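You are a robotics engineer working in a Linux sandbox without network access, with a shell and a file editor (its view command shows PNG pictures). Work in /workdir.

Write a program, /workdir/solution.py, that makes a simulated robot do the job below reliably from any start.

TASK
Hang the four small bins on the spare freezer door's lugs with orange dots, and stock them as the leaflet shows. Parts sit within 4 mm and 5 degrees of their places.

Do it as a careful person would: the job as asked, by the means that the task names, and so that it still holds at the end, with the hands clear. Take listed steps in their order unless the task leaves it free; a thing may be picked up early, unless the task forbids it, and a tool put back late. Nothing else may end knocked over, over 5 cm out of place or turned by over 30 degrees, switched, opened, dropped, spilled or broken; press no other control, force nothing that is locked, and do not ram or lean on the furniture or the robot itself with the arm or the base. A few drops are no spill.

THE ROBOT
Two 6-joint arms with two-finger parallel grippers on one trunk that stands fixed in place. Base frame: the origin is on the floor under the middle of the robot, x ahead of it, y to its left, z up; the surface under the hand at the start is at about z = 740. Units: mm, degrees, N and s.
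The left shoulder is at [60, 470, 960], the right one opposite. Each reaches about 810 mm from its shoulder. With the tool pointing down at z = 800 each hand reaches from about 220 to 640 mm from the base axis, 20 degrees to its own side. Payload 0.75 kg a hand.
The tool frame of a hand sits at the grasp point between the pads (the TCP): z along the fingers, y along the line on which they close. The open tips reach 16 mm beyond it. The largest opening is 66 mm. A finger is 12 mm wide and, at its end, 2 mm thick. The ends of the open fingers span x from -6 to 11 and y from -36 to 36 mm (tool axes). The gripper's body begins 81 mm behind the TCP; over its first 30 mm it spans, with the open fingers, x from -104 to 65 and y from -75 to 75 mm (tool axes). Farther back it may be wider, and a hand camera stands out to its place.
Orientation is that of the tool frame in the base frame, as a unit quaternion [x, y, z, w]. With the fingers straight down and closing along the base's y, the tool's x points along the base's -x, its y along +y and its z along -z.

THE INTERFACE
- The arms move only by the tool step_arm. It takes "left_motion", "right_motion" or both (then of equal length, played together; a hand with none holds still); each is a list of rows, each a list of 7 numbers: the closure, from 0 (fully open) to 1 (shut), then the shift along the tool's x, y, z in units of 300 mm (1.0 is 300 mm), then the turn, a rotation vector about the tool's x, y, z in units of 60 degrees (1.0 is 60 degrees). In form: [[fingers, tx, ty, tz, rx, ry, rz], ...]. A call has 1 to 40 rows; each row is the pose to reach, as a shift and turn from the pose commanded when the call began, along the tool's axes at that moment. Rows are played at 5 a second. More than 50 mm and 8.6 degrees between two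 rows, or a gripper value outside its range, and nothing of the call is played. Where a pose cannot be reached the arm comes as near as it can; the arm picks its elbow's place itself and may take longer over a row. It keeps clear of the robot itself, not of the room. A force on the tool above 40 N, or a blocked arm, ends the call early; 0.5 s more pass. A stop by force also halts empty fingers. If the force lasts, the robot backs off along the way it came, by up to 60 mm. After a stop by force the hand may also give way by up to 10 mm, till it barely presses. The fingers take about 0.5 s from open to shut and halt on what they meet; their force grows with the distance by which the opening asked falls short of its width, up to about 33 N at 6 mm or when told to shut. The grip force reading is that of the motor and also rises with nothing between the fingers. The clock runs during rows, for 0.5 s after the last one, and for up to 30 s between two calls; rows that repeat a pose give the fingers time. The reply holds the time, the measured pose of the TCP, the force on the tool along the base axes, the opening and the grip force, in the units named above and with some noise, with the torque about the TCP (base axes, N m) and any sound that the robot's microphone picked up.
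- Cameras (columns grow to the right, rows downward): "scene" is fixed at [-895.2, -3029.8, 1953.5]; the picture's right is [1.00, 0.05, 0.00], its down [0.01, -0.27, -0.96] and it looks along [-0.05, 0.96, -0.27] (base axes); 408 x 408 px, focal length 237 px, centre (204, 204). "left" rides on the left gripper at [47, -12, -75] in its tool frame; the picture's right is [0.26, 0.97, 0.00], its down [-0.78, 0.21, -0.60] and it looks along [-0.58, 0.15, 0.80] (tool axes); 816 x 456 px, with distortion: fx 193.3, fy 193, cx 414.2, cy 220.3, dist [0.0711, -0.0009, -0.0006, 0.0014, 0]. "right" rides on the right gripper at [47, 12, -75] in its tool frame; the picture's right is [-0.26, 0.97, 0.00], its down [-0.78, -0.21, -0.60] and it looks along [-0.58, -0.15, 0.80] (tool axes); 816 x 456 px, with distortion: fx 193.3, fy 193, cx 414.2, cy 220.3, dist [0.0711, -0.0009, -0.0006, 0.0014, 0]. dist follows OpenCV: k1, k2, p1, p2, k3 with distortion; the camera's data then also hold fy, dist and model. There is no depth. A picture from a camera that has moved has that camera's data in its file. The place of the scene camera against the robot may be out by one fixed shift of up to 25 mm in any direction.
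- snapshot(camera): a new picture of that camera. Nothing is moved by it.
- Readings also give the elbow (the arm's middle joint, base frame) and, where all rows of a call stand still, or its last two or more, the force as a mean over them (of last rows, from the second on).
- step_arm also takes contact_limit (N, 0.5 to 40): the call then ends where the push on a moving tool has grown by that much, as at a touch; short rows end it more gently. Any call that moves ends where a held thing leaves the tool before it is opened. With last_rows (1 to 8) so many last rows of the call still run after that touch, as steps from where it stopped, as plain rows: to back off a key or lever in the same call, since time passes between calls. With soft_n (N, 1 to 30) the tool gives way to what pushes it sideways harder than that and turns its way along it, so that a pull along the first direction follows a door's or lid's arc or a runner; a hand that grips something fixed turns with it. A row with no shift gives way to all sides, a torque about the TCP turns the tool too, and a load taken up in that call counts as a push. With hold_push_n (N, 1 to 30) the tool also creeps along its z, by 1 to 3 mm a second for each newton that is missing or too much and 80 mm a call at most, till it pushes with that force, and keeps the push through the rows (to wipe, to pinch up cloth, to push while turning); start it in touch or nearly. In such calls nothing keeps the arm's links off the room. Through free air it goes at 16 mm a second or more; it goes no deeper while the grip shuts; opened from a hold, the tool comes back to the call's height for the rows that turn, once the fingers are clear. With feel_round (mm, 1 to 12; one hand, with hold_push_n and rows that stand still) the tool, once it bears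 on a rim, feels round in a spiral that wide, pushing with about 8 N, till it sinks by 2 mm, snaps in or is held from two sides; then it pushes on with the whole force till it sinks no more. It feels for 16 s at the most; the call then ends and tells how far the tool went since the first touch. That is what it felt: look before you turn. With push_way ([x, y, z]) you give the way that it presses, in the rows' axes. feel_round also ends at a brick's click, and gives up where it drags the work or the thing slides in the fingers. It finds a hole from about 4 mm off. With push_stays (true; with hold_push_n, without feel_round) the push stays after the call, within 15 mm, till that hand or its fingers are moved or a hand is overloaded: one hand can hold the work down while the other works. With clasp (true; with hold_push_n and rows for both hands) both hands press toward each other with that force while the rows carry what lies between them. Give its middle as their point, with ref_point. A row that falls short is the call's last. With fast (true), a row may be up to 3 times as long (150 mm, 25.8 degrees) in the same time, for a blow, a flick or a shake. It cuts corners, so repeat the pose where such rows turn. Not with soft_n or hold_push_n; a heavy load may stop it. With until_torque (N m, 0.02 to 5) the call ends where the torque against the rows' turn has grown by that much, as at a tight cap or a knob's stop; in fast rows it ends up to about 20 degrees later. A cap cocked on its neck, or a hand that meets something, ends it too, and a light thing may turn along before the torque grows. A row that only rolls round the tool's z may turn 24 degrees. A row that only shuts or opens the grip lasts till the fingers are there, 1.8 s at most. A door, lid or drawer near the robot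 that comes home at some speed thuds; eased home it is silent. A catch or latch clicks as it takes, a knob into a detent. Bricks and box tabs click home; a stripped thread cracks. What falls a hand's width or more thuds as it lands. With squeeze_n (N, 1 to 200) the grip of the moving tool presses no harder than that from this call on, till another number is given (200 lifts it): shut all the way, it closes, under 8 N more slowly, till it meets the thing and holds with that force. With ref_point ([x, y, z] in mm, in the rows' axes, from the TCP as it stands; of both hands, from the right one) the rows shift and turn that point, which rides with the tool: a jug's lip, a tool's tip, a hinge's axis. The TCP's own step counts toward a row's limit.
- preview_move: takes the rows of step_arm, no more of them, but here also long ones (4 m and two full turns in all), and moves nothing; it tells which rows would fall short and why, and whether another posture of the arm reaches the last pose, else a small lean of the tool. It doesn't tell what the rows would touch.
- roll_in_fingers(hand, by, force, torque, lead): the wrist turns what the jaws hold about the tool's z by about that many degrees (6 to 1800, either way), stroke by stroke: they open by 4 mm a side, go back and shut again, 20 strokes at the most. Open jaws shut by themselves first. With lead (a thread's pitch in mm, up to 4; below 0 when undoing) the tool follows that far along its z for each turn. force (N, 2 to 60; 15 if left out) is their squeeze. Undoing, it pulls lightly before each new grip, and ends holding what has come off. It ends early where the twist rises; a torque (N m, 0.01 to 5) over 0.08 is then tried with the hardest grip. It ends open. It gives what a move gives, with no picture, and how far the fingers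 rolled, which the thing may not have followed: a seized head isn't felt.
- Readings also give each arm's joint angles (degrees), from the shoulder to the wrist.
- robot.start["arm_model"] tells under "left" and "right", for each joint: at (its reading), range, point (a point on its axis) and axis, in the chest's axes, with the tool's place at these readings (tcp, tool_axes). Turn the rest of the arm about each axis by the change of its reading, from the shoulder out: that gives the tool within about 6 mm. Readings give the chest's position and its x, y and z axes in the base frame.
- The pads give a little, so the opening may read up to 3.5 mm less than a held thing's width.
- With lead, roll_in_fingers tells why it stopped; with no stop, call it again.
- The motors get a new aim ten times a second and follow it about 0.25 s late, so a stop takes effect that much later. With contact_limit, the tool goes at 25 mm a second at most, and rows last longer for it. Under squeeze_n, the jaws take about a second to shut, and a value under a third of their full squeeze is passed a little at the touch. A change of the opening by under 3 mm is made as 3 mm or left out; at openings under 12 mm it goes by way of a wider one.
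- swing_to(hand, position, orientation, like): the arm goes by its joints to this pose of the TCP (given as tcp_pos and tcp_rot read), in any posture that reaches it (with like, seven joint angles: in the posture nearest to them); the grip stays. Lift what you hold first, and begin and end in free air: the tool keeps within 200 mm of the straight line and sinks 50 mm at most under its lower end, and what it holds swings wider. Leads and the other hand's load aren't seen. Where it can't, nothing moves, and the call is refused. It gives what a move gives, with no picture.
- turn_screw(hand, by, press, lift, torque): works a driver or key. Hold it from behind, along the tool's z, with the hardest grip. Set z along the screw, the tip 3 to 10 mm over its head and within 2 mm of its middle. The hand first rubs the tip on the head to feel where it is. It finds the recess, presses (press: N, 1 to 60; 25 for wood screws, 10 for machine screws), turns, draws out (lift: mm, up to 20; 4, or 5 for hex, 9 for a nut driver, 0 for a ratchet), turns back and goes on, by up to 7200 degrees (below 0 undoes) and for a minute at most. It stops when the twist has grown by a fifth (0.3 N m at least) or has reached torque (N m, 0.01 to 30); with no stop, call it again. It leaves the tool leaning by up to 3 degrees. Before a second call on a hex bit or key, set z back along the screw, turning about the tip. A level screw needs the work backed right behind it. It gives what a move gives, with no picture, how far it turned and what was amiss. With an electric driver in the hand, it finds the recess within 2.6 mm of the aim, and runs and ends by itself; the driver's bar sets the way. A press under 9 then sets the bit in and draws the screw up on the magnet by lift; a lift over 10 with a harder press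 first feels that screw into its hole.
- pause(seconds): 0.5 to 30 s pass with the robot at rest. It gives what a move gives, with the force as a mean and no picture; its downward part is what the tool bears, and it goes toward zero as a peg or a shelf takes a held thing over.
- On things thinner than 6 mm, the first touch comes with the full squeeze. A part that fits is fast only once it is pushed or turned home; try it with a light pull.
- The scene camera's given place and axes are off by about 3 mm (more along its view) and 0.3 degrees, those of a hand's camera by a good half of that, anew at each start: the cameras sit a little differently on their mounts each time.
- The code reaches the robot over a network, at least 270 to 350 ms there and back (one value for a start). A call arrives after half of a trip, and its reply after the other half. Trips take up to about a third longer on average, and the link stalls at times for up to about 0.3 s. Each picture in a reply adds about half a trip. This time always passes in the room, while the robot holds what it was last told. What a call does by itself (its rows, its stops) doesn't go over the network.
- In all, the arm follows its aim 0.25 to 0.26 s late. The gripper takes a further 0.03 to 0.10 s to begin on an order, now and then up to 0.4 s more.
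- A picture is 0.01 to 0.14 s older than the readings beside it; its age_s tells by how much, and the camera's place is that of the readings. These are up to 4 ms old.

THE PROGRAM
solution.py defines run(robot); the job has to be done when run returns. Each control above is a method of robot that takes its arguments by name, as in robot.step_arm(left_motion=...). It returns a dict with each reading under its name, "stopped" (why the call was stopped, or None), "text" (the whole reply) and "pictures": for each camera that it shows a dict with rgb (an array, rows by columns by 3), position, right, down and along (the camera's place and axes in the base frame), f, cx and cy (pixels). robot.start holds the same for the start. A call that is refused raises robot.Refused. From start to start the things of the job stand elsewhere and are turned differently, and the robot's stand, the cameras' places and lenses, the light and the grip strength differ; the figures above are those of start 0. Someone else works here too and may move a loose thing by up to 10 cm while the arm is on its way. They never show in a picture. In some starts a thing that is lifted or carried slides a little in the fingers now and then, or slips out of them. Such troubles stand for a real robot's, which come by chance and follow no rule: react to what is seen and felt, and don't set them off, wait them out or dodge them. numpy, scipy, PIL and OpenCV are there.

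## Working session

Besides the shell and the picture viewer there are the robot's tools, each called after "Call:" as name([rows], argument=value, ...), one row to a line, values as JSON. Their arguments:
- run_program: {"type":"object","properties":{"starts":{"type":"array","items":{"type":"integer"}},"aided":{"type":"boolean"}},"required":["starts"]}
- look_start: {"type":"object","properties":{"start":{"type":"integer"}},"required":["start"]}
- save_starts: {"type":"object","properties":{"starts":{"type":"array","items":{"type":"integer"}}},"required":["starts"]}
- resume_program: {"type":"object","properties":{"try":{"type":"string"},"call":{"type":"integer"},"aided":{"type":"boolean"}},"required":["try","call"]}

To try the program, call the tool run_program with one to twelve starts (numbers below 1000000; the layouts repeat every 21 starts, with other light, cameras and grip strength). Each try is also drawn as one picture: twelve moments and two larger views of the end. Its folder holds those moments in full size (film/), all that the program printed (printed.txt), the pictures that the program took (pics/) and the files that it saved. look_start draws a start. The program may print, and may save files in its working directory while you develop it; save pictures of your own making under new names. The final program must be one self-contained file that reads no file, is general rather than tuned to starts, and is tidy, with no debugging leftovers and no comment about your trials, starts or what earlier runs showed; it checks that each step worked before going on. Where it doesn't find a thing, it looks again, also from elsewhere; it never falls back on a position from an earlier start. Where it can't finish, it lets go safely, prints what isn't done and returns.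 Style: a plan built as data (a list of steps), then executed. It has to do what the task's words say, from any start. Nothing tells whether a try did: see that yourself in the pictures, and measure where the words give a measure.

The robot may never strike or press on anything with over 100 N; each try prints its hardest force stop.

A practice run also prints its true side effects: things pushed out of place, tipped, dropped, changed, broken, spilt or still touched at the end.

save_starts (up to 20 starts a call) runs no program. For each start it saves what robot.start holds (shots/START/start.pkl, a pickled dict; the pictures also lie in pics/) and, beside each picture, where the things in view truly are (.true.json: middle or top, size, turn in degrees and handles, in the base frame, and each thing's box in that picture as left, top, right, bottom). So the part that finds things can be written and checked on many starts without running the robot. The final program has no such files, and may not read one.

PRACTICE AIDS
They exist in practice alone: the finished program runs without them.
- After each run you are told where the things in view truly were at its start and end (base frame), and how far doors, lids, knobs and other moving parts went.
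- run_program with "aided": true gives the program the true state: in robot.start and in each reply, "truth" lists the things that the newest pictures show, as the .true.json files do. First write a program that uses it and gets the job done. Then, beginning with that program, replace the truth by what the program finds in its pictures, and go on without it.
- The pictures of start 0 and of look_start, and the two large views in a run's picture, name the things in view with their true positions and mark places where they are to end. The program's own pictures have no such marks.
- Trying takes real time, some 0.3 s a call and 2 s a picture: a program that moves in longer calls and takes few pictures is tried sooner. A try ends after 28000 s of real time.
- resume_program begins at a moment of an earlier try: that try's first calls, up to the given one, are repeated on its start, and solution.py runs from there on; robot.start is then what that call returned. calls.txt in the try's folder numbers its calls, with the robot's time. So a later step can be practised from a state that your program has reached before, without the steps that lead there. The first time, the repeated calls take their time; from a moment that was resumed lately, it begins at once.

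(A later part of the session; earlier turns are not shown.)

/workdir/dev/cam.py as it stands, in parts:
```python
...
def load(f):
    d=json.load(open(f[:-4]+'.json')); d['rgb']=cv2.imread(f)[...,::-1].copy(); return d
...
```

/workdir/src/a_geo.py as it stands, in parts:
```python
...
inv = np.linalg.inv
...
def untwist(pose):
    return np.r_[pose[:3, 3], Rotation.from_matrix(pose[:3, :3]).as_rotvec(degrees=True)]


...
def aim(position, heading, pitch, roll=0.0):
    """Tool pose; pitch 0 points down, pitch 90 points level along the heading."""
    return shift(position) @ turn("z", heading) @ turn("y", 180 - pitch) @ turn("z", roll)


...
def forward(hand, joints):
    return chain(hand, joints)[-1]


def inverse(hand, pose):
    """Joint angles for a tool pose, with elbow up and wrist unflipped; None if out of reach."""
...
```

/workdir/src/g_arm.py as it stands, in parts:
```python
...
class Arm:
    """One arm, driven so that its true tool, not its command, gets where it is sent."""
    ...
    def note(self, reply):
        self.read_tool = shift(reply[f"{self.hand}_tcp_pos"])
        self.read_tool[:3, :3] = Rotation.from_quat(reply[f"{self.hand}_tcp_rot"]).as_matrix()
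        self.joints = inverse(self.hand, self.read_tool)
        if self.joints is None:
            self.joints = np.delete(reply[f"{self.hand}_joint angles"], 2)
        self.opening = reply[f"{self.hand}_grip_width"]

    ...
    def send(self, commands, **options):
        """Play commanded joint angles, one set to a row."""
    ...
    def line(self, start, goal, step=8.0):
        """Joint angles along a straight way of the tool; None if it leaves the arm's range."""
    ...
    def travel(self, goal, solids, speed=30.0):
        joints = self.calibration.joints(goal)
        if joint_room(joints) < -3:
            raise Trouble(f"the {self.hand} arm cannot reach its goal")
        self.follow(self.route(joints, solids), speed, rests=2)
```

Call:
run_program(starts=[0,2,3,6,10,12,15,19], aided=true)

```text
start 0: the program ran to its end; ended at 133 s after 62 calls; force stops 0; side effects: none; picture: runs/009_start0/film.png
truly, at the start (base frame, mm): small door bin middle [397.0, 451.0, 774.0], turned -90.0 degrees; small door bin middle [397.0, 239.0, 774.0], turned -90.0 degrees; small door bin middle [503.0, 451.0, 774.0], turned -90.0 degrees; small door bin middle [503.0, 239.0, 774.0], turned -90.0 degrees; peach nectar can middle [399.0, 35.0, 793.0], turned -110.0 degrees; peach nectar can middle [399.0, -49.0, 793.0], turned -85.0 degrees; peach nectar can middle [410.0, -142.0, 793.0], turned 116.0 degrees; lemon ice carton middle [399.0, -233.0, 790.0], turned -87.0 degrees; lemon ice carton middle [475.0, -233.0, 790.0], turned 76.0 degrees; freeze pop box middle [499.0, -35.0, 793.0], turned -88.0 degrees; blue t-shirt middle [490.0, -495.0, 779.0], its own corners (two of the hem, then the upper outer ends) [[409.0, -490.0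, 746.0], [485.0, -472.0, 745.0], [506.0, -593.0, 745.0], [429.0, -422.0, 747.0]], the middle of its top edge [582.0, -548.0, 746.0], 17% lying open; white tub middle [481.0, -505.0, 777.0], turned -90.0 degrees
truly, at the end (base frame, mm): small door bin middle [397.0, 451.0, 774.0], turned -90.0 degrees; small door bin middle [397.0, 239.0, 774.0], turned -90.0 degrees; small door bin middle [503.0, 451.0, 774.0], turned -90.0 degrees; small door bin middle [503.0, 239.0, 774.0], turned -90.0 degrees; peach nectar can middle [399.0, 35.0, 793.0], turned -110.0 degrees; peach nectar can middle [399.0, -49.0, 793.0], turned -85.0 degrees; peach nectar can middle [410.0, -142.0, 793.0], turned 116.0 degrees; lemon ice carton middle [399.0, -233.0, 790.0], turned -87.0 degrees; lemon ice carton middle [475.0, -233.0, 790.0], turned 76.0 degrees; freeze pop box middle [499.0, -35.0, 793.0], turned -88.0 degrees; blue t-shirt middle [490.0, -495.0, 779.0], its own corners (two of the hem, then the upper outer ends) [[409.0, -490.0, 746.0], [485.0, -472.0, 745.0], [506.0, -593.0, 745.0], [429.0, -422.0, 747.0]], the middle of its top edge [582.0, -548.0, 746.0], 17% lying open; white tub middle [481.0, -505.0, 777.0], turned -90.0 degrees; bin tray middle [451.0, 345.0, 747.0], turned -90.0 degrees
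left [626. 132. 740.] [[0, 4], [1, 5]] 48
[3.2 1.5 2.7 1.3] [1.7 2.2 2.2 3. ]
right [626. 132. 740.] [[0, 4], [1, 5]] 42
[1.6 1.  1.6 1.3] [1.9 1.4 2.  1.5]
T [63. 43.]

start 2: the program ran to its end; ended at 133 s after 62 calls; force stops 0; side effects: none; picture: runs/009_start2/film.png
truly, at the start (base frame, mm): small door bin middle [397.0, 451.0, 774.0], turned -90.0 degrees; small door bin middle [397.0, 239.0, 774.0], turned -90.0 degrees; small door bin middle [503.0, 451.0, 774.0], turned -90.0 degrees; small door bin middle [503.0, 239.0, 774.0], turned -90.0 degrees; peach nectar can middle [399.0, 35.0, 793.0], turned -110.0 degrees; peach nectar can middle [399.0, -49.0, 793.0], turned -85.0 degrees; peach nectar can middle [624.0, -194.0, 789.0], turned -89.0 degrees; lemon ice carton middle [399.0, -233.0, 790.0], turned -87.0 degrees; lemon ice carton middle [488.0, -234.0, 790.0], turned 29.0 degrees; freeze pop box middle [499.0, -35.0, 793.0], turned -88.0 degrees; blue t-shirt middle [490.0, -495.0, 779.0], its own corners (two of the hem, then the upper outer ends) [[409.0, -490.0, 746.0], [485.0, -472.0, 745.0], [506.0, -593.0, 745.0], [429.0, -422.0, 747.0]], the middle of its top edge [582.0, -548.0, 746.0], 17% lying open; white tub middle [481.0, -505.0, 777.0], turned -90.0 degrees
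truly, at the end (base frame, mm): small door bin middle [397.0, 451.0, 774.0], turned -90.0 degrees; small door bin middle [397.0, 239.0, 774.0], turned -90.0 degrees; small door bin middle [503.0, 451.0, 774.0], turned -90.0 degrees; small door bin middle [503.0, 239.0, 774.0], turned -90.0 degrees; peach nectar can middle [399.0, 35.0, 793.0], turned -110.0 degrees; peach nectar can middle [399.0, -49.0, 793.0], turned -85.0 degrees; peach nectar can middle [624.0, -194.0, 789.0], turned -89.0 degrees; lemon ice carton middle [399.0, -233.0, 790.0], turned -87.0 degrees; lemon ice carton middle [488.0, -234.0, 790.0], turned 29.0 degrees; freeze pop box middle [499.0, -35.0, 793.0], turned -88.0 degrees; blue t-shirt middle [490.0, -495.0, 779.0], its own corners (two of the hem, then the upper outer ends) [[409.0, -490.0, 746.0], [485.0, -472.0, 745.0], [506.0, -593.0, 745.0], [429.0, -422.0, 747.0]], the middle of its top edge [582.0, -548.0, 746.0], 17% lying open; white tub middle [481.0, -505.0, 777.0], turned -90.0 degrees
left [626. 102. 740.] [[0, 4], [1, 5]] 47
[2.4 2.7 0.8 1.8] [1.5 1.  0.8 1.3]
the right camera does not find the door's orange dots
[0.6 0.4 0.3 1.5] [2.2 0.5 2.5 0.6]
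T [66. 42.]

start 3: the program ran to its end; ended at 136 s after 62 calls; force stops 0; side effects: none; picture: runs/009_start3/film.png
truly, at the start (base frame, mm): small door bin middle [397.0, 451.0, 774.0], turned -90.0 degrees; small door bin middle [397.0, 239.0, 774.0], turned -90.0 degrees; small door bin middle [503.0, 451.0, 774.0], turned -90.0 degrees; small door bin middle [503.0, 239.0, 774.0], turned -90.0 degrees; peach nectar can middle [416.0, 29.0, 793.0], turned 111.0 degrees; peach nectar can middle [391.0, -63.0, 793.0], turned -84.0 degrees; peach nectar can middle [376.0, -161.0, 793.0], turned -92.0 degrees; lemon ice carton middle [395.0, -247.0, 790.0], turned -86.0 degrees; lemon ice carton middle [488.0, -201.0, 790.0], turned 5.0 degrees; freeze pop box middle [491.0, -46.0, 793.0], turned -87.0 degrees; blue t-shirt middle [490.0, -495.0, 779.0], its own corners (two of the hem, then the upper outer ends) [[409.0, -490.0, 746.0], [485.0, -472.0, 745.0], [506.0, -593.0, 745.0], [429.0, -422.0, 747.0]], the middle of its top edge [582.0, -548.0, 746.0], 17% lying open; white tub middle [481.0, -505.0, 777.0], turned -90.0 degrees
truly, at the end (base frame, mm): small door bin middle [397.0, 451.0, 774.0], turned -90.0 degrees; small door bin middle [397.0, 239.0, 774.0], turned -90.0 degrees; small door bin middle [503.0, 451.0, 774.0], turned -90.0 degrees; small door bin middle [503.0, 239.0, 774.0], turned -90.0 degrees; peach nectar can middle [416.0, 29.0, 793.0], turned 111.0 degrees; peach nectar can middle [391.0, -63.0, 793.0], turned -84.0 degrees; peach nectar can middle [376.0, -161.0, 793.0], turned -92.0 degrees; lemon ice carton middle [395.0, -247.0, 790.0], turned -86.0 degrees; lemon ice carton middle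 [488.0, -201.0, 790.0], turned 5.0 degrees; freeze pop box middle [491.0, -46.0, 793.0], turned -87.0 degrees; blue t-shirt middle [490.0, -495.0, 779.0], its own corners (two of the hem, then the upper outer ends) [[409.0, -490.0, 746.0], [485.0, -472.0, 745.0], [506.0, -593.0, 745.0], [429.0, -422.0, 747.0]], the middle of its top edge [582.0, -548.0, 746.0], 17% lying open; white tub middle [481.0, -505.0, 777.0], turned -90.0 degrees
left [626. 108. 740.] [[0, 4], [1, 5]] 44
[2.3 1.6 2.8 1.4] [1.6 0.4 0.4 0.9]
right [626. 108. 740.] [[0, 4], [1, 5]] 44
[2.3 1.9 1.7 1.6] [0.8 1.5 1.9 1.8]
T [69. 43.]

start 6: the program ran to its end; ended at 138 s after 62 calls; force stops 0; side effects: none; picture: runs/009_start6/film.png
truly, at the start (base frame, mm): small door bin middle [397.0, 451.0, 774.0], turned -90.0 degrees; small door bin middle [397.0, 239.0, 774.0], turned -90.0 degrees; small door bin middle [503.0, 451.0, 774.0], turned -90.0 degrees; small door bin middle [503.0, 239.0, 774.0], turned -90.0 degrees; peach nectar can middle [395.0, 23.0, 793.0], turned -109.0 degrees; peach nectar can middle [396.0, -61.0, 793.0], turned -84.0 degrees; lemon ice carton middle [398.0, -245.0, 790.0], turned -86.0 degrees; lemon ice carton middle [501.0, -229.0, 790.0], turned -177.0 degrees; freeze pop box middle [496.0, -45.0, 793.0], turned -87.0 degrees; blue t-shirt middle [490.0, -495.0, 779.0], its own corners (two of the hem, then the upper outer ends) [[409.0, -490.0, 746.0], [485.0, -472.0, 745.0], [506.0, -593.0, 745.0], [429.0, -422.0, 747.0]], the middle of its top edge [582.0, -548.0, 746.0], 17% lying open; white tub middle [481.0, -505.0, 777.0], turned -90.0 degrees
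truly, at the end (base frame, mm): small door bin middle [397.0, 451.0, 774.0], turned -90.0 degrees; small door bin middle [397.0, 239.0, 774.0], turned -90.0 degrees; small door bin middle [503.0, 451.0, 774.0], turned -90.0 degrees; small door bin middle [503.0, 239.0, 774.0], turned -90.0 degrees; peach nectar can middle [395.0, 23.0, 793.0], turned -109.0 degrees; peach nectar can middle [396.0, -61.0, 793.0], turned -84.0 degrees; peach nectar can middle [622.0, -231.0, 789.0], turned 156.0 degrees; lemon ice carton middle [398.0, -245.0, 790.0], turned -86.0 degrees; lemon ice carton middle [501.0, -229.0, 790.0], turned -177.0 degrees; freeze pop box middle [496.0, -45.0, 793.0], turned -87.0 degrees; blue t-shirt middle [490.0, -495.0, 779.0], its own corners (two of the hem, then the upper outer ends) [[409.0, -490.0, 746.0], [485.0, -472.0, 745.0], [506.0, -593.0, 745.0], [429.0, -422.0, 747.0]], the middle of its top edge [582.0, -548.0, 746.0], 17% lying open; white tub middle [481.0, -505.0, 777.0], turned -90.0 degrees
left [626. 108. 740.] [[0, 4], [1, 5]] 46
[0.8 1.8 1.2 2.1] [3.7 1.  0.7 1.6]
right [626. 108. 740.] [[0, 4], [1, 5]] 48
[1.7 1.1 2.3 1.6] [2.  1.4 1.7 3. ]
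T [64. 43.]

start 10: the program ran to its end; ended at 138 s after 62 calls; force stops 0; side effects: none; picture: runs/009_start10/film.png
truly, at the start (base frame, mm): small door bin middle [397.0, 501.0, 774.0], turned -90.0 degrees; small door bin middle [397.0, 289.0, 774.0], turned -90.0 degrees; small door bin middle [503.0, 501.0, 774.0], turned -90.0 degrees; small door bin middle [503.0, 289.0, 774.0], turned -90.0 degrees; peach nectar can middle [399.0, 85.0, 793.0], turned -110.0 degrees; peach nectar can middle [399.0, 1.0, 793.0], turned -85.0 degrees; peach nectar can middle [522.0, -121.0, 793.0], turned 84.0 degrees; lemon ice carton middle [399.0, -183.0, 790.0], turned -87.0 degrees; lemon ice carton middle [393.0, -264.0, 786.0], turned -4.0 degrees; freeze pop box middle [499.0, 15.0, 793.0], turned -88.0 degrees; blue t-shirt middle [490.0, -445.0, 779.0], its own corners (two of the hem, then the upper outer ends) [[409.0, -440.0, 746.0], [485.0, -422.0, 745.0], [506.0, -543.0, 745.0], [429.0, -372.0, 747.0]], the middle of its top edge [582.0, -498.0, 746.0], 17% lying open; white tub middle [481.0, -455.0, 777.0], turned -90.0 degrees
truly, at the end (base frame, mm): small door bin middle [397.0, 501.0, 774.0], turned -90.0 degrees; small door bin middle [397.0, 289.0, 774.0], turned -90.0 degrees; small door bin middle [503.0, 501.0, 774.0], turned -90.0 degrees; small door bin middle [503.0, 289.0, 774.0], turned -90.0 degrees; peach nectar can middle [399.0, 85.0, 793.0], turned -110.0 degrees; peach nectar can middle [399.0, 1.0, 793.0], turned -85.0 degrees; peach nectar can middle [522.0, -121.0, 793.0], turned 84.0 degrees; lemon ice carton middle [399.0, -183.0, 790.0], turned -87.0 degrees; lemon ice carton middle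 [393.0, -264.0, 786.0], turned -4.0 degrees; freeze pop box middle [499.0, 15.0, 793.0], turned -88.0 degrees; blue t-shirt middle [490.0, -445.0, 779.0], its own corners (two of the hem, then the upper outer ends) [[409.0, -440.0, 746.0], [485.0, -422.0, 745.0], [506.0, -543.0, 745.0], [429.0, -372.0, 747.0]], the middle of its top edge [582.0, -498.0, 746.0], 17% lying open; white tub middle [481.0, -455.0, 777.0], turned -90.0 degrees; bin tray middle [451.0, 395.0, 747.0], turned -90.0 degrees
left [626. 168. 740.] [[0, 4], [1, 5]] 39
[3.2 2.7 1.2 1. ] [2.6 1.4 1.9 2.1]
right [626. 168. 740.] [[0, 4], [1, 5]] 47
[0.6 0.8 1.1 1.6] [4.4 1.9 1.2 2.6]
T [69. 46.]

start 12: the program ran to its end; ended at 137 s after 62 calls; force stops 0; side effects: none; picture: runs/009_start12/film.png
truly, at the start (base frame, mm): small door bin middle [395.0, 442.0, 774.0], turned -90.0 degrees; small door bin middle [393.0, 230.0, 774.0], turned -90.0 degrees; small door bin middle [501.0, 441.0, 774.0], turned -90.0 degrees; small door bin middle [499.0, 229.0, 774.0], turned -90.0 degrees; peach nectar can middle [400.0, 16.0, 793.0], turned -168.0 degrees; peach nectar can middle [382.0, -78.0, 793.0], turned -90.0 degrees; peach nectar can middle [633.0, -237.0, 789.0], turned -174.0 degrees; lemon ice carton middle [378.0, -217.0, 790.0], turned 159.0 degrees; lemon ice carton middle [462.0, -268.0, 790.0], turned 75.0 degrees; freeze pop box middle [483.0, -73.0, 793.0], turned -93.0 degrees; blue t-shirt middle [490.0, -495.0, 779.0], its own corners (two of the hem, then the upper outer ends) [[409.0, -490.0, 746.0], [485.0, -472.0, 745.0], [506.0, -593.0, 745.0], [429.0, -422.0, 747.0]], the middle of its top edge [582.0, -548.0, 746.0], 17% lying open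; white tub middle [481.0, -505.0, 777.0], turned -90.0 degrees; spare freezer door middle [685.0, 116.0, 981.0], turned -90.0 degrees
truly, at the end (base frame, mm): small door bin middle [395.0, 442.0, 774.0], turned -90.0 degrees; small door bin middle [393.0, 230.0, 774.0], turned -90.0 degrees; small door bin middle [501.0, 441.0, 774.0], turned -90.0 degrees; small door bin middle [499.0, 229.0, 774.0], turned -90.0 degrees; peach nectar can middle [400.0, 16.0, 793.0], turned -168.0 degrees; peach nectar can middle [382.0, -78.0, 793.0], turned -90.0 degrees; peach nectar can middle [633.0, -237.0, 789.0], turned -174.0 degrees; lemon ice carton middle [378.0, -217.0, 790.0], turned 159.0 degrees; lemon ice carton middle [462.0, -268.0, 790.0], turned 75.0 degrees; freeze pop box middle [483.0, -73.0, 793.0], turned -93.0 degrees; blue t-shirt middle [490.0, -495.0, 779.0], its own corners (two of the hem, then the upper outer ends) [[409.0, -490.0, 746.0], [485.0, -472.0, 745.0], [506.0, -593.0, 745.0], [429.0, -422.0, 747.0]], the middle of its top edge [582.0, -548.0, 746.0], 17% lying open; white tub middle [481.0, -505.0, 777.0], turned -90.0 degrees
left [626. 120. 740.] [[0, 4], [1, 5]] 44
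[0.9 1.4 1.5 1.1] [2.7 1.2 2.3 2.6]
right [626. 120. 740.] [[0, 4], [1, 5]] 42
[2.1 1.4 1.  1.1] [2.3 2.3 1.7 1.7]
T [63. 42.]

start 15: the program ran to its end; ended at 133 s after 62 calls; force stops 0; side effects: none; picture: runs/009_start15/film.png
truly, at the start (base frame, mm): small door bin middle [397.0, 451.0, 774.0], turned -90.0 degrees; small door bin middle [397.0, 239.0, 774.0], turned -90.0 degrees; small door bin middle [503.0, 451.0, 774.0], turned -90.0 degrees; small door bin middle [503.0, 239.0, 774.0], turned -90.0 degrees; peach nectar can middle [397.0, 37.0, 793.0], turned 97.0 degrees; peach nectar can middle [386.0, -56.0, 793.0], turned -84.0 degrees; lemon ice carton middle [421.0, -236.0, 790.0], turned 93.0 degrees; lemon ice carton middle [488.0, -214.0, 790.0], turned -91.0 degrees; freeze pop box middle [486.0, -40.0, 793.0], turned -87.0 degrees; blue t-shirt middle [490.0, -495.0, 779.0], its own corners (two of the hem, then the upper outer ends) [[409.0, -490.0, 746.0], [485.0, -472.0, 745.0], [506.0, -593.0, 745.0], [429.0, -422.0, 747.0]], the middle of its top edge [582.0, -548.0, 746.0], 17% lying open; white tub middle [481.0, -505.0, 777.0], turned -90.0 degrees
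truly, at the end (base frame, mm): small door bin middle [397.0, 451.0, 774.0], turned -90.0 degrees; small door bin middle [397.0, 239.0, 774.0], turned -90.0 degrees; small door bin middle [503.0, 451.0, 774.0], turned -90.0 degrees; small door bin middle [503.0, 239.0, 774.0], turned -90.0 degrees; peach nectar can middle [397.0, 37.0, 793.0], turned 97.0 degrees; peach nectar can middle [386.0, -56.0, 793.0], turned -84.0 degrees; peach nectar can middle [592.0, -265.0, 789.0], turned 89.0 degrees; lemon ice carton middle [421.0, -236.0, 790.0], turned 93.0 degrees; lemon ice carton middle [488.0, -214.0, 790.0], turned -91.0 degrees; freeze pop box middle [486.0, -40.0, 793.0], turned -87.0 degrees; blue t-shirt middle [490.0, -495.0, 779.0], its own corners (two of the hem, then the upper outer ends) [[409.0, -490.0, 746.0], [485.0, -472.0, 745.0], [506.0, -593.0, 745.0], [429.0, -422.0, 747.0]], the middle of its top edge [582.0, -548.0, 746.0], 17% lying open; white tub middle [481.0, -505.0, 777.0], turned -90.0 degrees; bin tray middle [451.0, 345.0, 747.0], turned -90.0 degrees
left [626. 126. 740.] [[0, 4], [1, 5]] 44
[4.  1.6 1.4 2. ] [2.3 0.7 0.7 0.6]
right [626. 126. 740.] [[0, 4], [1, 5]] 44
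[3.  1.  2.  1.5] [1.7 0.7 1.7 0.4]
T [67. 43.]

start 19: the program ran to its end; ended at 135 s after 62 calls; force stops 0; side effects: none; picture: runs/009_start19/film.png
truly, at the start (base frame, mm): small door bin middle [397.0, 451.0, 774.0], turned -90.0 degrees; small door bin middle [397.0, 239.0, 774.0], turned -90.0 degrees; small door bin middle [503.0, 451.0, 774.0], turned -90.0 degrees; small door bin middle [503.0, 239.0, 774.0], turned -90.0 degrees; peach nectar can middle [396.0, 27.0, 793.0], turned 92.0 degrees; peach nectar can middle [384.0, -57.0, 793.0], turned -84.0 degrees; peach nectar can middle [385.0, -141.0, 793.0], turned -59.0 degrees; lemon ice carton middle [386.0, -241.0, 790.0], turned -86.0 degrees; lemon ice carton middle [610.0, -214.0, 786.0], turned 33.0 degrees; freeze pop box middle [484.0, -41.0, 793.0], turned -87.0 degrees; blue t-shirt middle [490.0, -495.0, 779.0], its own corners (two of the hem, then the upper outer ends) [[409.0, -490.0, 746.0], [485.0, -472.0, 745.0], [506.0, -593.0, 745.0], [429.0, -422.0, 747.0]], the middle of its top edge [582.0, -548.0, 746.0], 17% lying open; white tub middle [481.0, -505.0, 777.0], turned -90.0 degrees
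truly, at the end (base frame, mm): small door bin middle [397.0, 451.0, 774.0], turned -90.0 degrees; small door bin middle [397.0, 239.0, 774.0], turned -90.0 degrees; small door bin middle [503.0, 451.0, 774.0], turned -90.0 degrees; small door bin middle [503.0, 239.0, 774.0], turned -90.0 degrees; peach nectar can middle [396.0, 27.0, 793.0], turned 92.0 degrees; peach nectar can middle [384.0, -57.0, 793.0], turned -84.0 degrees; peach nectar can middle [385.0, -141.0, 793.0], turned -59.0 degrees; lemon ice carton middle [386.0, -241.0, 790.0], turned -86.0 degrees; lemon ice carton middle [610.0, -214.0, 786.0], turned 33.0 degrees; freeze pop box middle [484.0, -41.0, 793.0], turned -87.0 degrees; blue t-shirt middle [490.0, -495.0, 779.0], its own corners (two of the hem, then the upper outer ends) [[409.0, -490.0, 746.0], [485.0, -472.0, 745.0], [506.0, -593.0, 745.0], [429.0, -422.0, 747.0]], the middle of its top edge [582.0, -548.0, 746.0], 17% lying open; white tub middle [481.0, -505.0, 777.0], turned -90.0 degrees
left [626. 114. 740.] [[0, 4], [1, 5]] 46
[3.5 0.8 1.2 1. ] [2.1 0.3 0.3 2.4]
right [626. 114. 740.] [[0, 4], [1, 5]] 42
[1.6 1.2 2.9 0.8] [1.3 0.5 1.1 1. ]
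T [69. 43.]
```

```bash
cd /workdir/src; cat > ../dev/ex4.py <<'E'
import pickle,time
def run(robot):
    a=Arm(robot,'left'); log=[]
    M=aim((520,170,950),-30,38); a.travel(M,[]); q0=a.command.copy()
    def step(tag,q,wig=0):
        a.send(([q+[0,0,0,0,0,wig]] if wig else [q])+[q,q]); log.append((tag,q-q0,a.joints-q0))
    for wig in (0,-2):
        for d in list(np.arange(1,11))+list(np.arange(9,-11,-1))+list(np.arange(-9,1)):
            step(f'ramp{wig}',q0+0.1*d*np.array([.6,1,1,1,1,1]),wig)
    step('big',q0+3,-2)
    for t in (0.5,0.5,1,2,4,8):
        a.note(robot.pause(seconds=t)); log.append((f'pause{t}',a.command-q0,a.joints-q0))
    rng=np.random.default_rng(0)
    for k in range(30): step('rand',q0+rng.uniform(-1,1,6),-2)
    pickle.dump(log,open('log.pkl','wb'))
E
python3 ../dev/build.py a_geo.py b_solid.py c_shape.py d_view.py e_cal.py g_arm.py ../dev/ex4.py
```

```text
(no output)
```

Call:
run_program(starts=[0], aided=true)

```text
start 0: the program crashed; ended at 122 s after 83 calls; force stops 0; side effects: none; picture: runs/010_start0/film.png
truly, at the start (base frame, mm): small door bin middle [397.0, 451.0, 774.0], turned -90.0 degrees; small door bin middle [397.0, 239.0, 774.0], turned -90.0 degrees; small door bin middle [503.0, 451.0, 774.0], turned -90.0 degrees; small door bin middle [503.0, 239.0, 774.0], turned -90.0 degrees; peach nectar can middle [399.0, 35.0, 793.0], turned -110.0 degrees; peach nectar can middle [399.0, -49.0, 793.0], turned -85.0 degrees; peach nectar can middle [410.0, -142.0, 793.0], turned 116.0 degrees; lemon ice carton middle [399.0, -233.0, 790.0], turned -87.0 degrees; lemon ice carton middle [475.0, -233.0, 790.0], turned 76.0 degrees; freeze pop box middle [499.0, -35.0, 793.0], turned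 -88.0 degrees; blue t-shirt middle [490.0, -495.0, 779.0], its own corners (two of the hem, then the upper outer ends) [[409.0, -490.0, 746.0], [485.0, -472.0, 745.0], [506.0, -593.0, 745.0], [429.0, -422.0, 747.0]], the middle of its top edge [582.0, -548.0, 746.0], 17% lying open; white tub middle [481.0, -505.0, 777.0], turned -90.0 degrees
truly, at the end (base frame, mm): small door bin middle [397.0, 451.0, 774.0], turned -90.0 degrees; small door bin middle [397.0, 239.0, 774.0], turned -90.0 degrees; small door bin middle [503.0, 451.0, 774.0], turned -90.0 degrees; small door bin middle [503.0, 239.0, 774.0], turned -90.0 degrees; peach nectar can middle [399.0, 35.0, 793.0], turned -110.0 degrees; peach nectar can middle [399.0, -49.0, 793.0], turned -85.0 degrees; peach nectar can middle [410.0, -142.0, 793.0], turned 116.0 degrees; lemon ice carton middle [399.0, -233.0, 790.0], turned -87.0 degrees; lemon ice carton middle [475.0, -233.0, 790.0], turned 76.0 degrees; freeze pop box middle [499.0, -35.0, 793.0], turned -88.0 degrees; spare freezer door middle [685.0, 116.0, 981.0], turned -90.0 degrees; bin tray middle [451.0, 345.0, 747.0], turned -90.0 degrees; stock tray middle [451.0, -105.0, 747.0], turned -90.0 degrees; blue t-shirt middle [490.0, -495.0, 779.0], its own corners (two of the hem, then the upper outer ends) [[409.0, -490.0, 746.0], [485.0, -472.0, 745.0], [506.0, -593.0, 745.0], [429.0, -422.0, 747.0]], the middle of its top edge [582.0, -548.0, 746.0], 17% lying open; white tub middle [481.0, -505.0, 777.0], turned -90.0 degrees
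Traceback (most recent call last):
  File "solution.py", line 792, in run
    step('big',q0+3,-2)
    ~~~~^^^^^^^^^^^^^^^
  File "solution.py", line 788, in step
    a.send(([q+[0,0,0,0,0,wig]] if wig else [q])+[q,q]); log.append((tag,q-q0,a.joints-q0))
    ~~~~~~^^^^^^^^^^^^^^^^^^^^^^^^^^^^^^^^^^^^^^^^^^^^^
  File "solution.py", line 666, in send
    reply = self.robot.step_arm(**{f"{self.hand}_motion": rows}, **options)
Refused: row 1 steps farther than a row can; nothing moved
```

```bash
cd /workdir; python3 - <<'E'
import pickle,numpy as np,cv2,glob
l=pickle.load(open(sorted(glob.glob('runs/*_start0/log.pkl'))[-1],'rb'))
np.set_printoptions(suppress=True,precision=2,linewidth=170)
ims=[]
for tag in ('ramp0','ramp-2','rand'):
    c=np.array([x[1] for x in l if x[0]==tag]); r=np.array([x[2] for x in l if x[0]==tag]); row=[]
    for j in range(6):
        im=np.full((260,260,3),255,np.uint8); m=np.mean([x[2][j] for x in l if x[0]=='ramp-2'])
        for g in np.arange(-1,1.1,.5): 
            k=int(130+g*110); cv2.line(im,(k,0),(k,260),(220,220,220)); cv2.line(im,(0,k),(260,k),(220,220,220))
        P=np.c_[130+c[:,j]*110,130-(r[:,j]-m)*110].astype(np.int32); cv2.polylines(im,[P],False,(200,120,0))
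        for p in P: cv2.circle(im,tuple(map(int,p)),2,(0,0,255),-1)
        cv2.putText(im,f'{tag} J{j+1} {m:.2f}',(3,12),0,.4,(0,0,0)); row.append(im)
    ims.append(np.hstack(row))
cv2.imwrite('pics/m.png',np.vstack(ims))
for x in l:
    if x[0][:3] in('big','pau'): print(x[0],x[2]-x[1])
E
```

```text
Traceback (most recent call last):
  File "<stdin>", line 6, in <module>
KeyError: 0
```

View /workdir/pics/m.png

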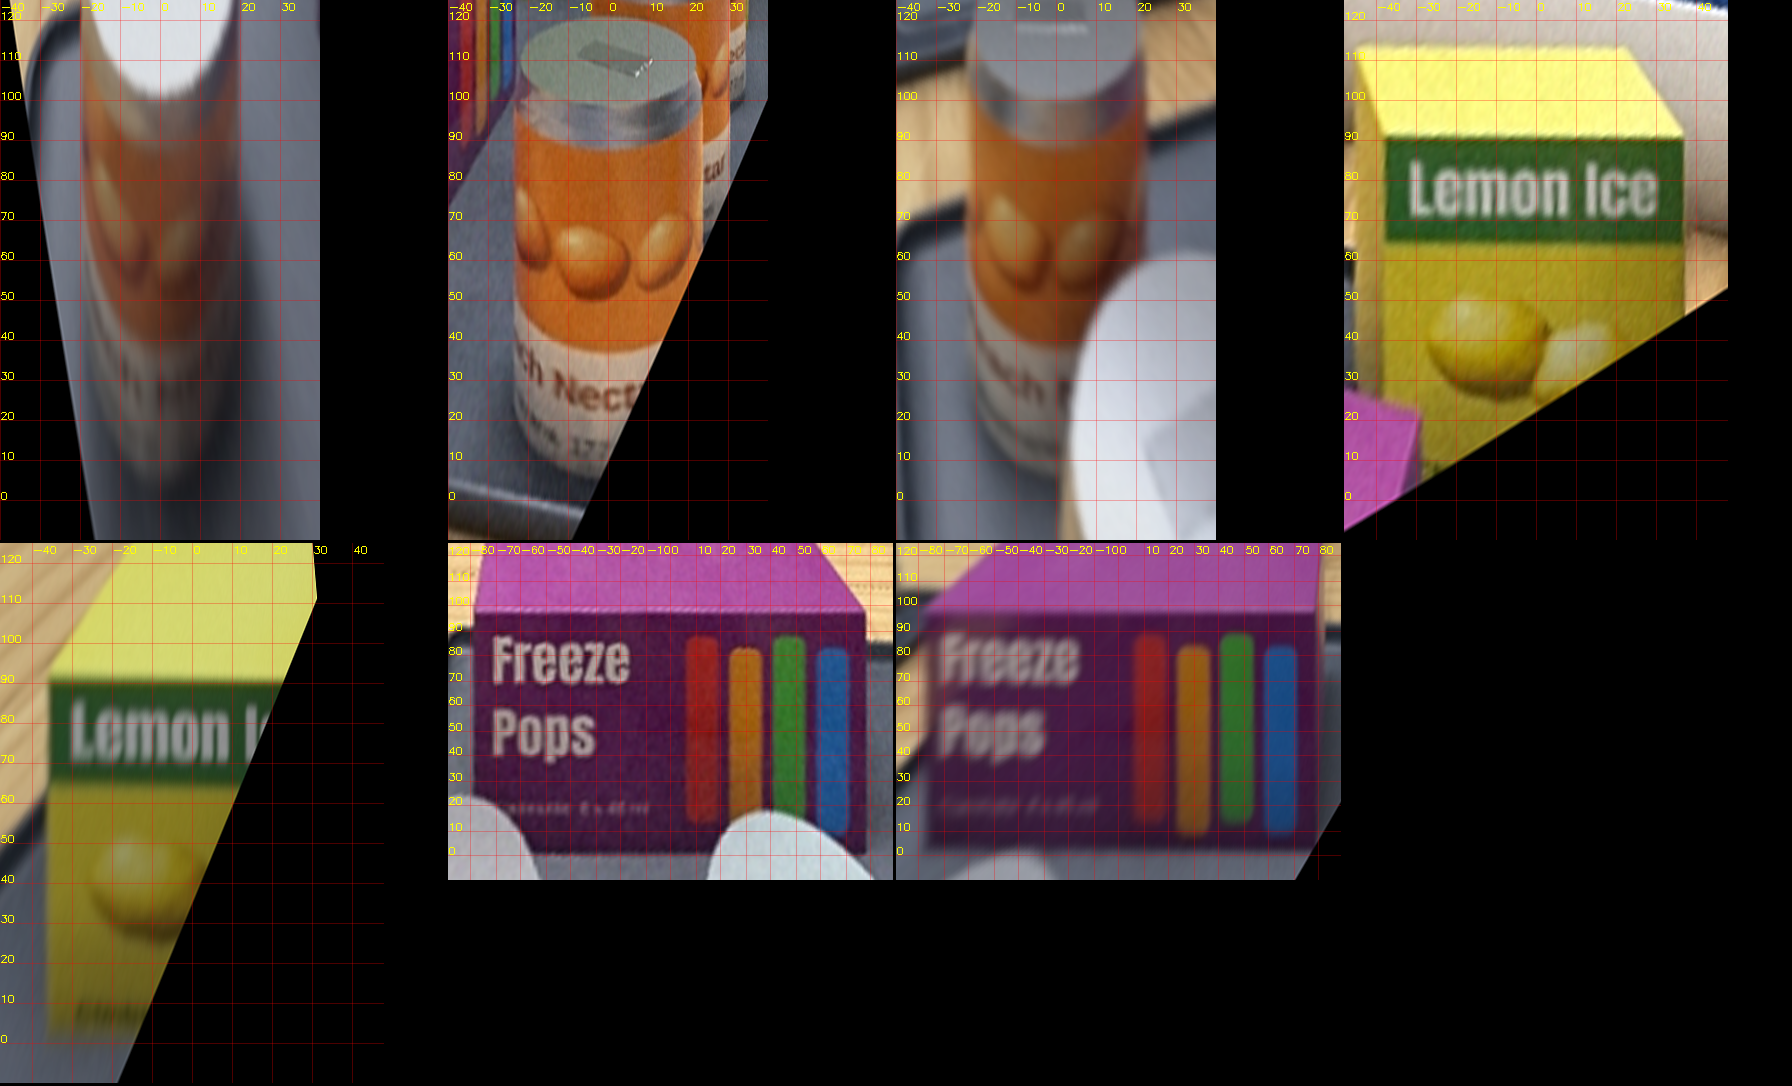

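```bash
cd /workdir/src; sed -i "s/step('big',q0+3,-2)/step('big',q0+1.3,-2)/; s/rng.uniform(-1,1,6)/rng.uniform(-.8,.8,6)/" ../dev/ex4.py; sed -i "s/    rng=np.random.default_rng(0)/    step('x',q0); rng=np.random.default_rng(0)/" ../dev/ex4.py; python3 ../dev/build.py a_geo.py b_solid.py c_shape.py d_view.py e_cal.py g_arm.py ../dev/ex4.py
cat > ../dev/p4.py <<'E'
import pickle,numpy as np,cv2,glob
l=pickle.load(open(sorted(glob.glob('runs/*_start0/log.pkl'))[-1],'rb'))
np.set_printoptions(suppress=True,precision=2,linewidth=170)
ims=[]
for tag in ('ramp0','ramp-2','rand'):
    c=np.array([x[1] for x in l if x[0]==tag]); r=np.array([x[2] for x in l if x[0]==tag]); row=[]
    for j in range(6):
        im=np.full((240,240,3),255,np.uint8); m=np.mean([x[2][j] for x in l if x[0]=='ramp-2'])
        for g in np.arange(-1,1.1,.5): 
            k=int(120+g*110); cv2.line(im,(k,0),(k,260),(220,220,220)); cv2.line(im,(0,k),(260,k),(220,220,220))
        P=np.c_[120+c[:,j]*110,120-(r[:,j]-m)*110].astype(np.int32); cv2.polylines(im,[P],False,(200,120,0))
        for p in P: cv2.circle(im,tuple(map(int,p)),2,(0,0,255),-1)
        cv2.putText(im,f'{tag} J{j+1} {m:.2f}',(3,12),0,.4,(0,0,0)); row.append(im)
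    ims.append(np.hstack(row))
cv2.imwrite('pics/m.png',np.vstack(ims))
for x in l:
    if x[0][:3] in('big','pau'): print(x[0],x[2]-x[1])
E
```

```text
(no output)
```

Call:
run_program(starts=[0], aided=true)

```text
start 0: the program ran to its end; ended at 189 s after 120 calls; force stops 0; side effects: none; picture: runs/011_start0/film.png
truly, at the start (base frame, mm): small door bin middle [397.0, 451.0, 774.0], turned -90.0 degrees; small door bin middle [397.0, 239.0, 774.0], turned -90.0 degrees; small door bin middle [503.0, 451.0, 774.0], turned -90.0 degrees; small door bin middle [503.0, 239.0, 774.0], turned -90.0 degrees; peach nectar can middle [399.0, 35.0, 793.0], turned -110.0 degrees; peach nectar can middle [399.0, -49.0, 793.0], turned -85.0 degrees; peach nectar can middle [410.0, -142.0, 793.0], turned 116.0 degrees; lemon ice carton middle [399.0, -233.0, 790.0], turned -87.0 degrees; lemon ice carton middle [475.0, -233.0, 790.0], turned 76.0 degrees; freeze pop box middle [499.0, -35.0, 793.0], turned -88.0 degrees; blue t-shirt middle [490.0, -495.0, 779.0], its own corners (two of the hem, then the upper outer ends) [[409.0, -490.0, 746.0], [485.0, -472.0, 745.0], [506.0, -593.0, 745.0], [429.0, -422.0, 747.0]], the middle of its top edge [582.0, -548.0, 746.0], 17% lying open; white tub middle [481.0, -505.0, 777.0], turned -90.0 degrees
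truly, at the end (base frame, mm): small door bin middle [397.0, 451.0, 774.0], turned -90.0 degrees; small door bin middle [397.0, 239.0, 774.0], turned -90.0 degrees; small door bin middle [503.0, 451.0, 774.0], turned -90.0 degrees; small door bin middle [503.0, 239.0, 774.0], turned -90.0 degrees; peach nectar can middle [399.0, 35.0, 793.0], turned -110.0 degrees; peach nectar can middle [399.0, -49.0, 793.0], turned -85.0 degrees; peach nectar can middle [410.0, -142.0, 793.0], turned 116.0 degrees; lemon ice carton middle [399.0, -233.0, 790.0], turned -87.0 degrees; lemon ice carton middle [475.0, -233.0, 790.0], turned 76.0 degrees; freeze pop box middle [499.0, -35.0, 793.0], turned -88.0 degrees; spare freezer door middle [685.0, 116.0, 981.0], turned -90.0 degrees; bin tray middle [451.0, 345.0, 747.0], turned -90.0 degrees; stock tray middle [451.0, -105.0, 747.0], turned -90.0 degrees; blue t-shirt middle [490.0, -495.0, 779.0], its own corners (two of the hem, then the upper outer ends) [[409.0, -490.0, 746.0], [485.0, -472.0, 745.0], [506.0, -593.0, 745.0], [429.0, -422.0, 747.0]], the middle of its top edge [582.0, -548.0, 746.0], 17% lying open; white tub middle [481.0, -505.0, 777.0], turned -90.0 degrees
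```

```bash
cd /workdir; python3 dev/p4.py
```

```text
big [-0.22  0.19  0.45 -0.08 -0.02 -0.04]
pause0.5 [-0.17  0.26  0.37 -0.17  0.28  0.09]
pause0.5 [-0.16  0.25  0.44 -0.19  0.22  0.12]
pause1 [-0.17  0.3   0.39 -0.09  0.32  0.04]
pause2 [-0.14  0.3   0.47 -0.14  0.24  0.11]
pause4 [-0.13  0.37  0.48 -0.09  0.28  0.11]
pause8 [-0.05  0.4   0.57 -0.32  0.22  0.24]
```

View /workdir/pics/m.png

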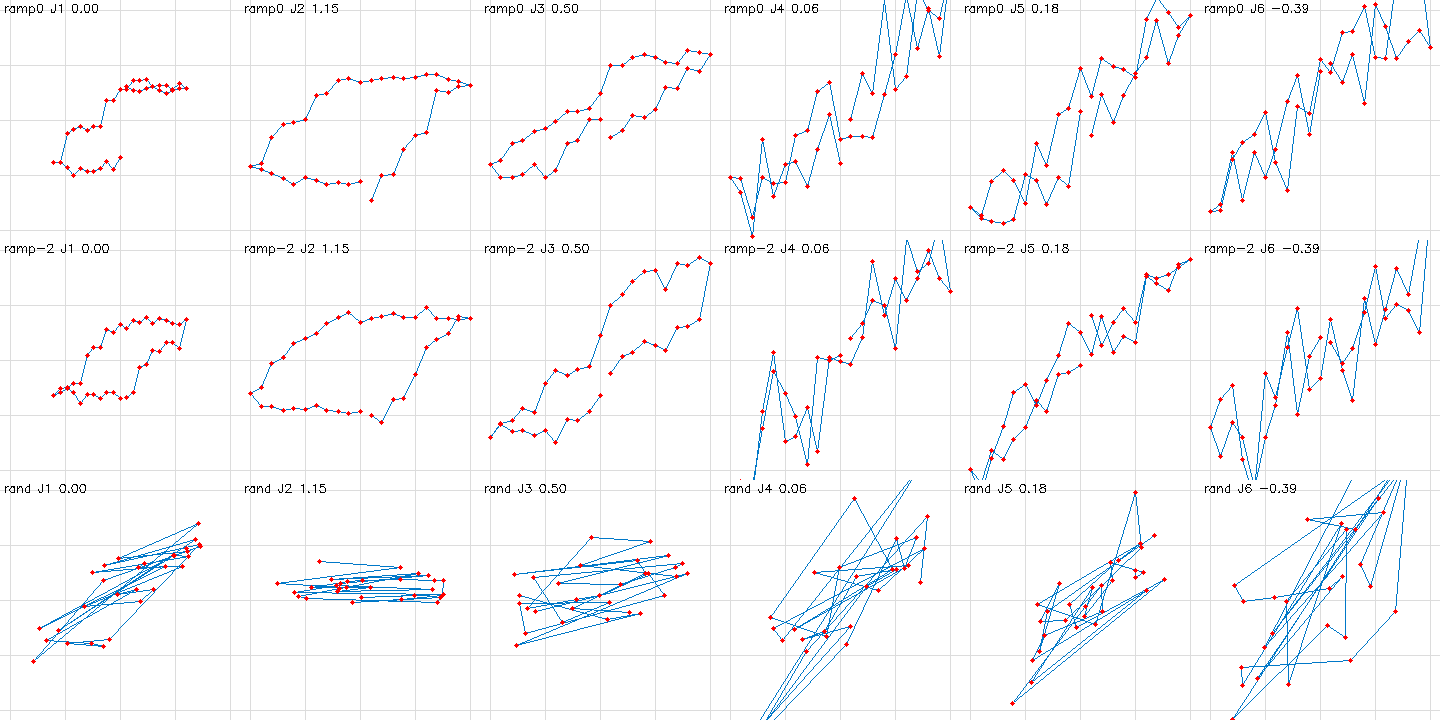

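```bash
cd /workdir/dev; python3 - <<'E'
import sys; sys.path.insert(0,'../src')
from a_geo import *
import pickle
np.set_printoptions(suppress=True,precision=2,linewidth=170)
l=pickle.load(open('../runs/011_start0/log.pkl','rb')); q0=inverse('left',aim((520,170,950),-30,38)); print(q0)
for tag in ('ramp0','ramp-2'):
  print(tag)
  for x in [x for x in l if x[0]==tag][10:31]:
    A=forward('left',q0+x[1]); B=forward('left',q0+x[2]); print(x[1][1].round(1),x[2],'tcp',(B[:3,3]-[520,170,950]).round(1),'rot',untwist(inv(A)@B)[3:])
E
```

```text
[34.01 18.29 95.04 -5.12 28.83  7.65]
ramp0
0.9 [0.33 1.5  1.12 0.64 1.02 1.12] tcp [ -9.7   1.8 -24.1] rot [-0.33  0.92 -0.14]
0.8 [0.28 1.51 1.13 1.08 1.16 0.75] tcp [-10.2   1.9 -24.6] rot [-0.12  1.41 -0.32]
0.7 [0.31 1.57 1.02 0.71 1.31 0.93] tcp [ -9.9   2.1 -24.6] rot [-0.24  1.78 -0.28]
0.6 [0.31 1.57 1.03 1.25 1.09 0.17] tcp [-10.    1.  -24.3] rot [ 0.11  1.92 -0.12]
0.5 [0.31 1.54 1.07 0.65 0.57 0.18] tcp [ -8.4   1.  -23.2] rot [-0.04  1.68  0.26]
0.4 [0.37 1.52 1.1  0.29 0.64 0.64] tcp [ -8.6   1.2 -23.3] rot [-0.14  2.04  0.03]
0.3 [ 0.36  1.53  1.07 -0.1   0.66  0.41] tcp [ -8.1   1.8 -23.2] rot [-0.26  2.33  0.47]
0.2 [ 0.36  1.52  1.   -0.09  0.74  0.41] tcp [ -8.    1.7 -22.8] rot [-0.2   2.63  0.34]
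0.1 [ 0.28  1.51  1.   -0.09  0.39  0.04] tcp [ -6.8   1.7 -21.9] rot [-0.13  2.57  0.5 ]
0.0 [ 0.28  1.49  0.75 -0.12  0.65  0.16] tcp [ -6.3   1.4 -20.7] rot [-0.1   2.87  0.27]
-0.1 [ 0.18  1.53  0.61  0.4   0.28 -0.33] tcp [ -4.9   0.5 -19.4] rot [0.21 2.74 0.08]
-0.2 [ 0.18  1.51  0.58  0.32  0.23 -0.27] tcp [ -4.6   0.4 -18.9] rot [ 0.25  2.94 -0.04]
-0.3 [-0.05  1.39  0.58 -0.03 -0.24 -1.03] tcp [ -1.9   1.9 -16.8] rot [0.09 2.65 0.71]
-0.4 [-0.06  1.37  0.49 -0.08 -0.04 -0.78] tcp [ -1.9   2.1 -16.4] rot [0.11 3.04 0.36]
-0.5 [-0.09  1.15  0.42 -0.51 -0.58 -0.32] tcp [  0.2   1.8 -12.7] rot [0.03 2.49 0.11]
-0.6 [-0.06  1.13  0.4  -0.51 -0.37 -0.53] tcp [ -0.3   1.8 -12.7] rot [0.1  2.94 0.21]
-0.7 [-0.08  1.11  0.32 -0.46 -0.28 -0.6 ] tcp [ -0.1   1.8 -12.2] rot [0.17 3.25 0.08]
-0.8 [-0.12  0.99  0.29 -0.82 -0.38 -0.75] tcp [  0.9   2.3 -10.6] rot [0.08 3.28 0.39]
-0.9 [-0.38  0.76  0.14 -0.47 -0.68 -1.21] tcp [ 3.2  3.  -6.7] rot [0.21 2.93 0.18]
-1.0 [-0.38  0.73  0.1  -0.46 -0.62 -1.22] tcp [ 3.2  3.  -6.3] rot [0.28 3.23 0.05]
-0.9 [-0.38  0.7  -0.01 -0.59 -0.71 -1.16] tcp [ 4.   2.7 -5. ] rot [0.16 2.68 0.23]
ramp-2
0.9 [0.32 1.52 1.44 0.8  1.05 0.78] tcp [-11.3   2.6 -26.4] rot [-0.29  1.29  0.07]
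0.8 [0.34 1.53 1.36 1.05 0.81 0.21] tcp [-10.8   1.5 -25.6] rot [-0.06  1.32  0.3 ]
0.7 [0.36 1.53 1.38 0.81 0.87 0.44] tcp [-10.9   1.8 -25.8] rot [-0.12  1.68  0.18]
0.6 [0.38 1.63 1.15 0.61 0.94 0.07] tcp [ -9.9   1.4 -25.3] rot [-0.14  1.91  0.61]
0.5 [ 0.33  1.54  1.32  0.81  0.34 -0.24] tcp [ -9.2   0.9 -24.4] rot [0.07 1.71 0.58]
0.4 [0.39 1.54 1.31 0.46 0.39 0.17] tcp [ -9.2   1.  -24.4] rot [-0.02  2.04  0.38]
0.3 [ 0.34  1.57  1.22  0.96  0.25 -0.76] tcp [ -8.8   0.2 -23.9] rot [0.29 2.18 0.7 ]
0.2 [ 0.36  1.55  1.1   0.27  0.57 -0.49] tcp [ -8.4   1.2 -23.4] rot [0.   2.61 0.92]
0.1 [ 0.29  1.53  1.    0.02  0.23 -0.02] tcp [ -6.6   1.2 -21.9] rot [-0.05  2.44  0.48]
0.0 [ 0.32  1.49  0.73  0.05  0.42 -0.56] tcp [ -6.1   0.4 -20.1] rot [0.05 2.64 0.87]
-0.1 [ 0.25  1.58  0.44  0.08  0.51 -0.66] tcp [ -4.8   0.3 -19.2] rot [0.09 2.83 0.74]
-0.2 [ 0.28  1.53  0.42 -0.77  0.22  0.08] tcp [ -3.3   0.6 -17.9] rot [-0.19  2.73  0.65]
-0.3 [ 0.12  1.48  0.37 -0.37 -0.01 -0.28] tcp [ -2.1   0.8 -16.6] rot [0.   2.72 0.39]
-0.4 [ 0.12  1.39  0.41 -0.64 -0.23 -0.73] tcp [ -1.5   0.9 -15.5] rot [-0.01  2.74  0.94]
-0.5 [ 0.05  1.34  0.29 -0.68 -0.04 -0.51] tcp [ -1.    1.5 -14.6] rot [-0.03  3.06  0.57]
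-0.6 [-0.21  1.3   0.03  0.13 -0.11 -1.66] tcp [  0.8   1.6 -12.5] rot [0.3  3.05 0.64]
-0.7 [-0.21  1.17  0.07 -0.4  -0.42 -1.29] tcp [  1.8   1.8 -10.8] rot [0.16 2.92 0.62]
-0.8 [-0.25  1.12 -0.05 -1.25 -0.72 -0.62] tcp [ 4.   2.4 -8.7] rot [-0.14  2.72  0.53]
-0.9 [-0.26  0.9  -0.07 -1.31 -1.09 -0.75] tcp [ 5.   1.8 -5.6] rot [-0.05  2.41  0.57]
-1.0 [-0.32  0.85 -0.2  -1.1  -0.82 -1.  ] tcp [ 5.1  2.2 -4.8] rot [0.06 2.81 0.43]
-0.9 [-0.29  0.72 -0.08 -1.05 -0.94 -1.27] tcp [ 4.7  2.  -4.2] rot [0.04 2.39 0.81]
```

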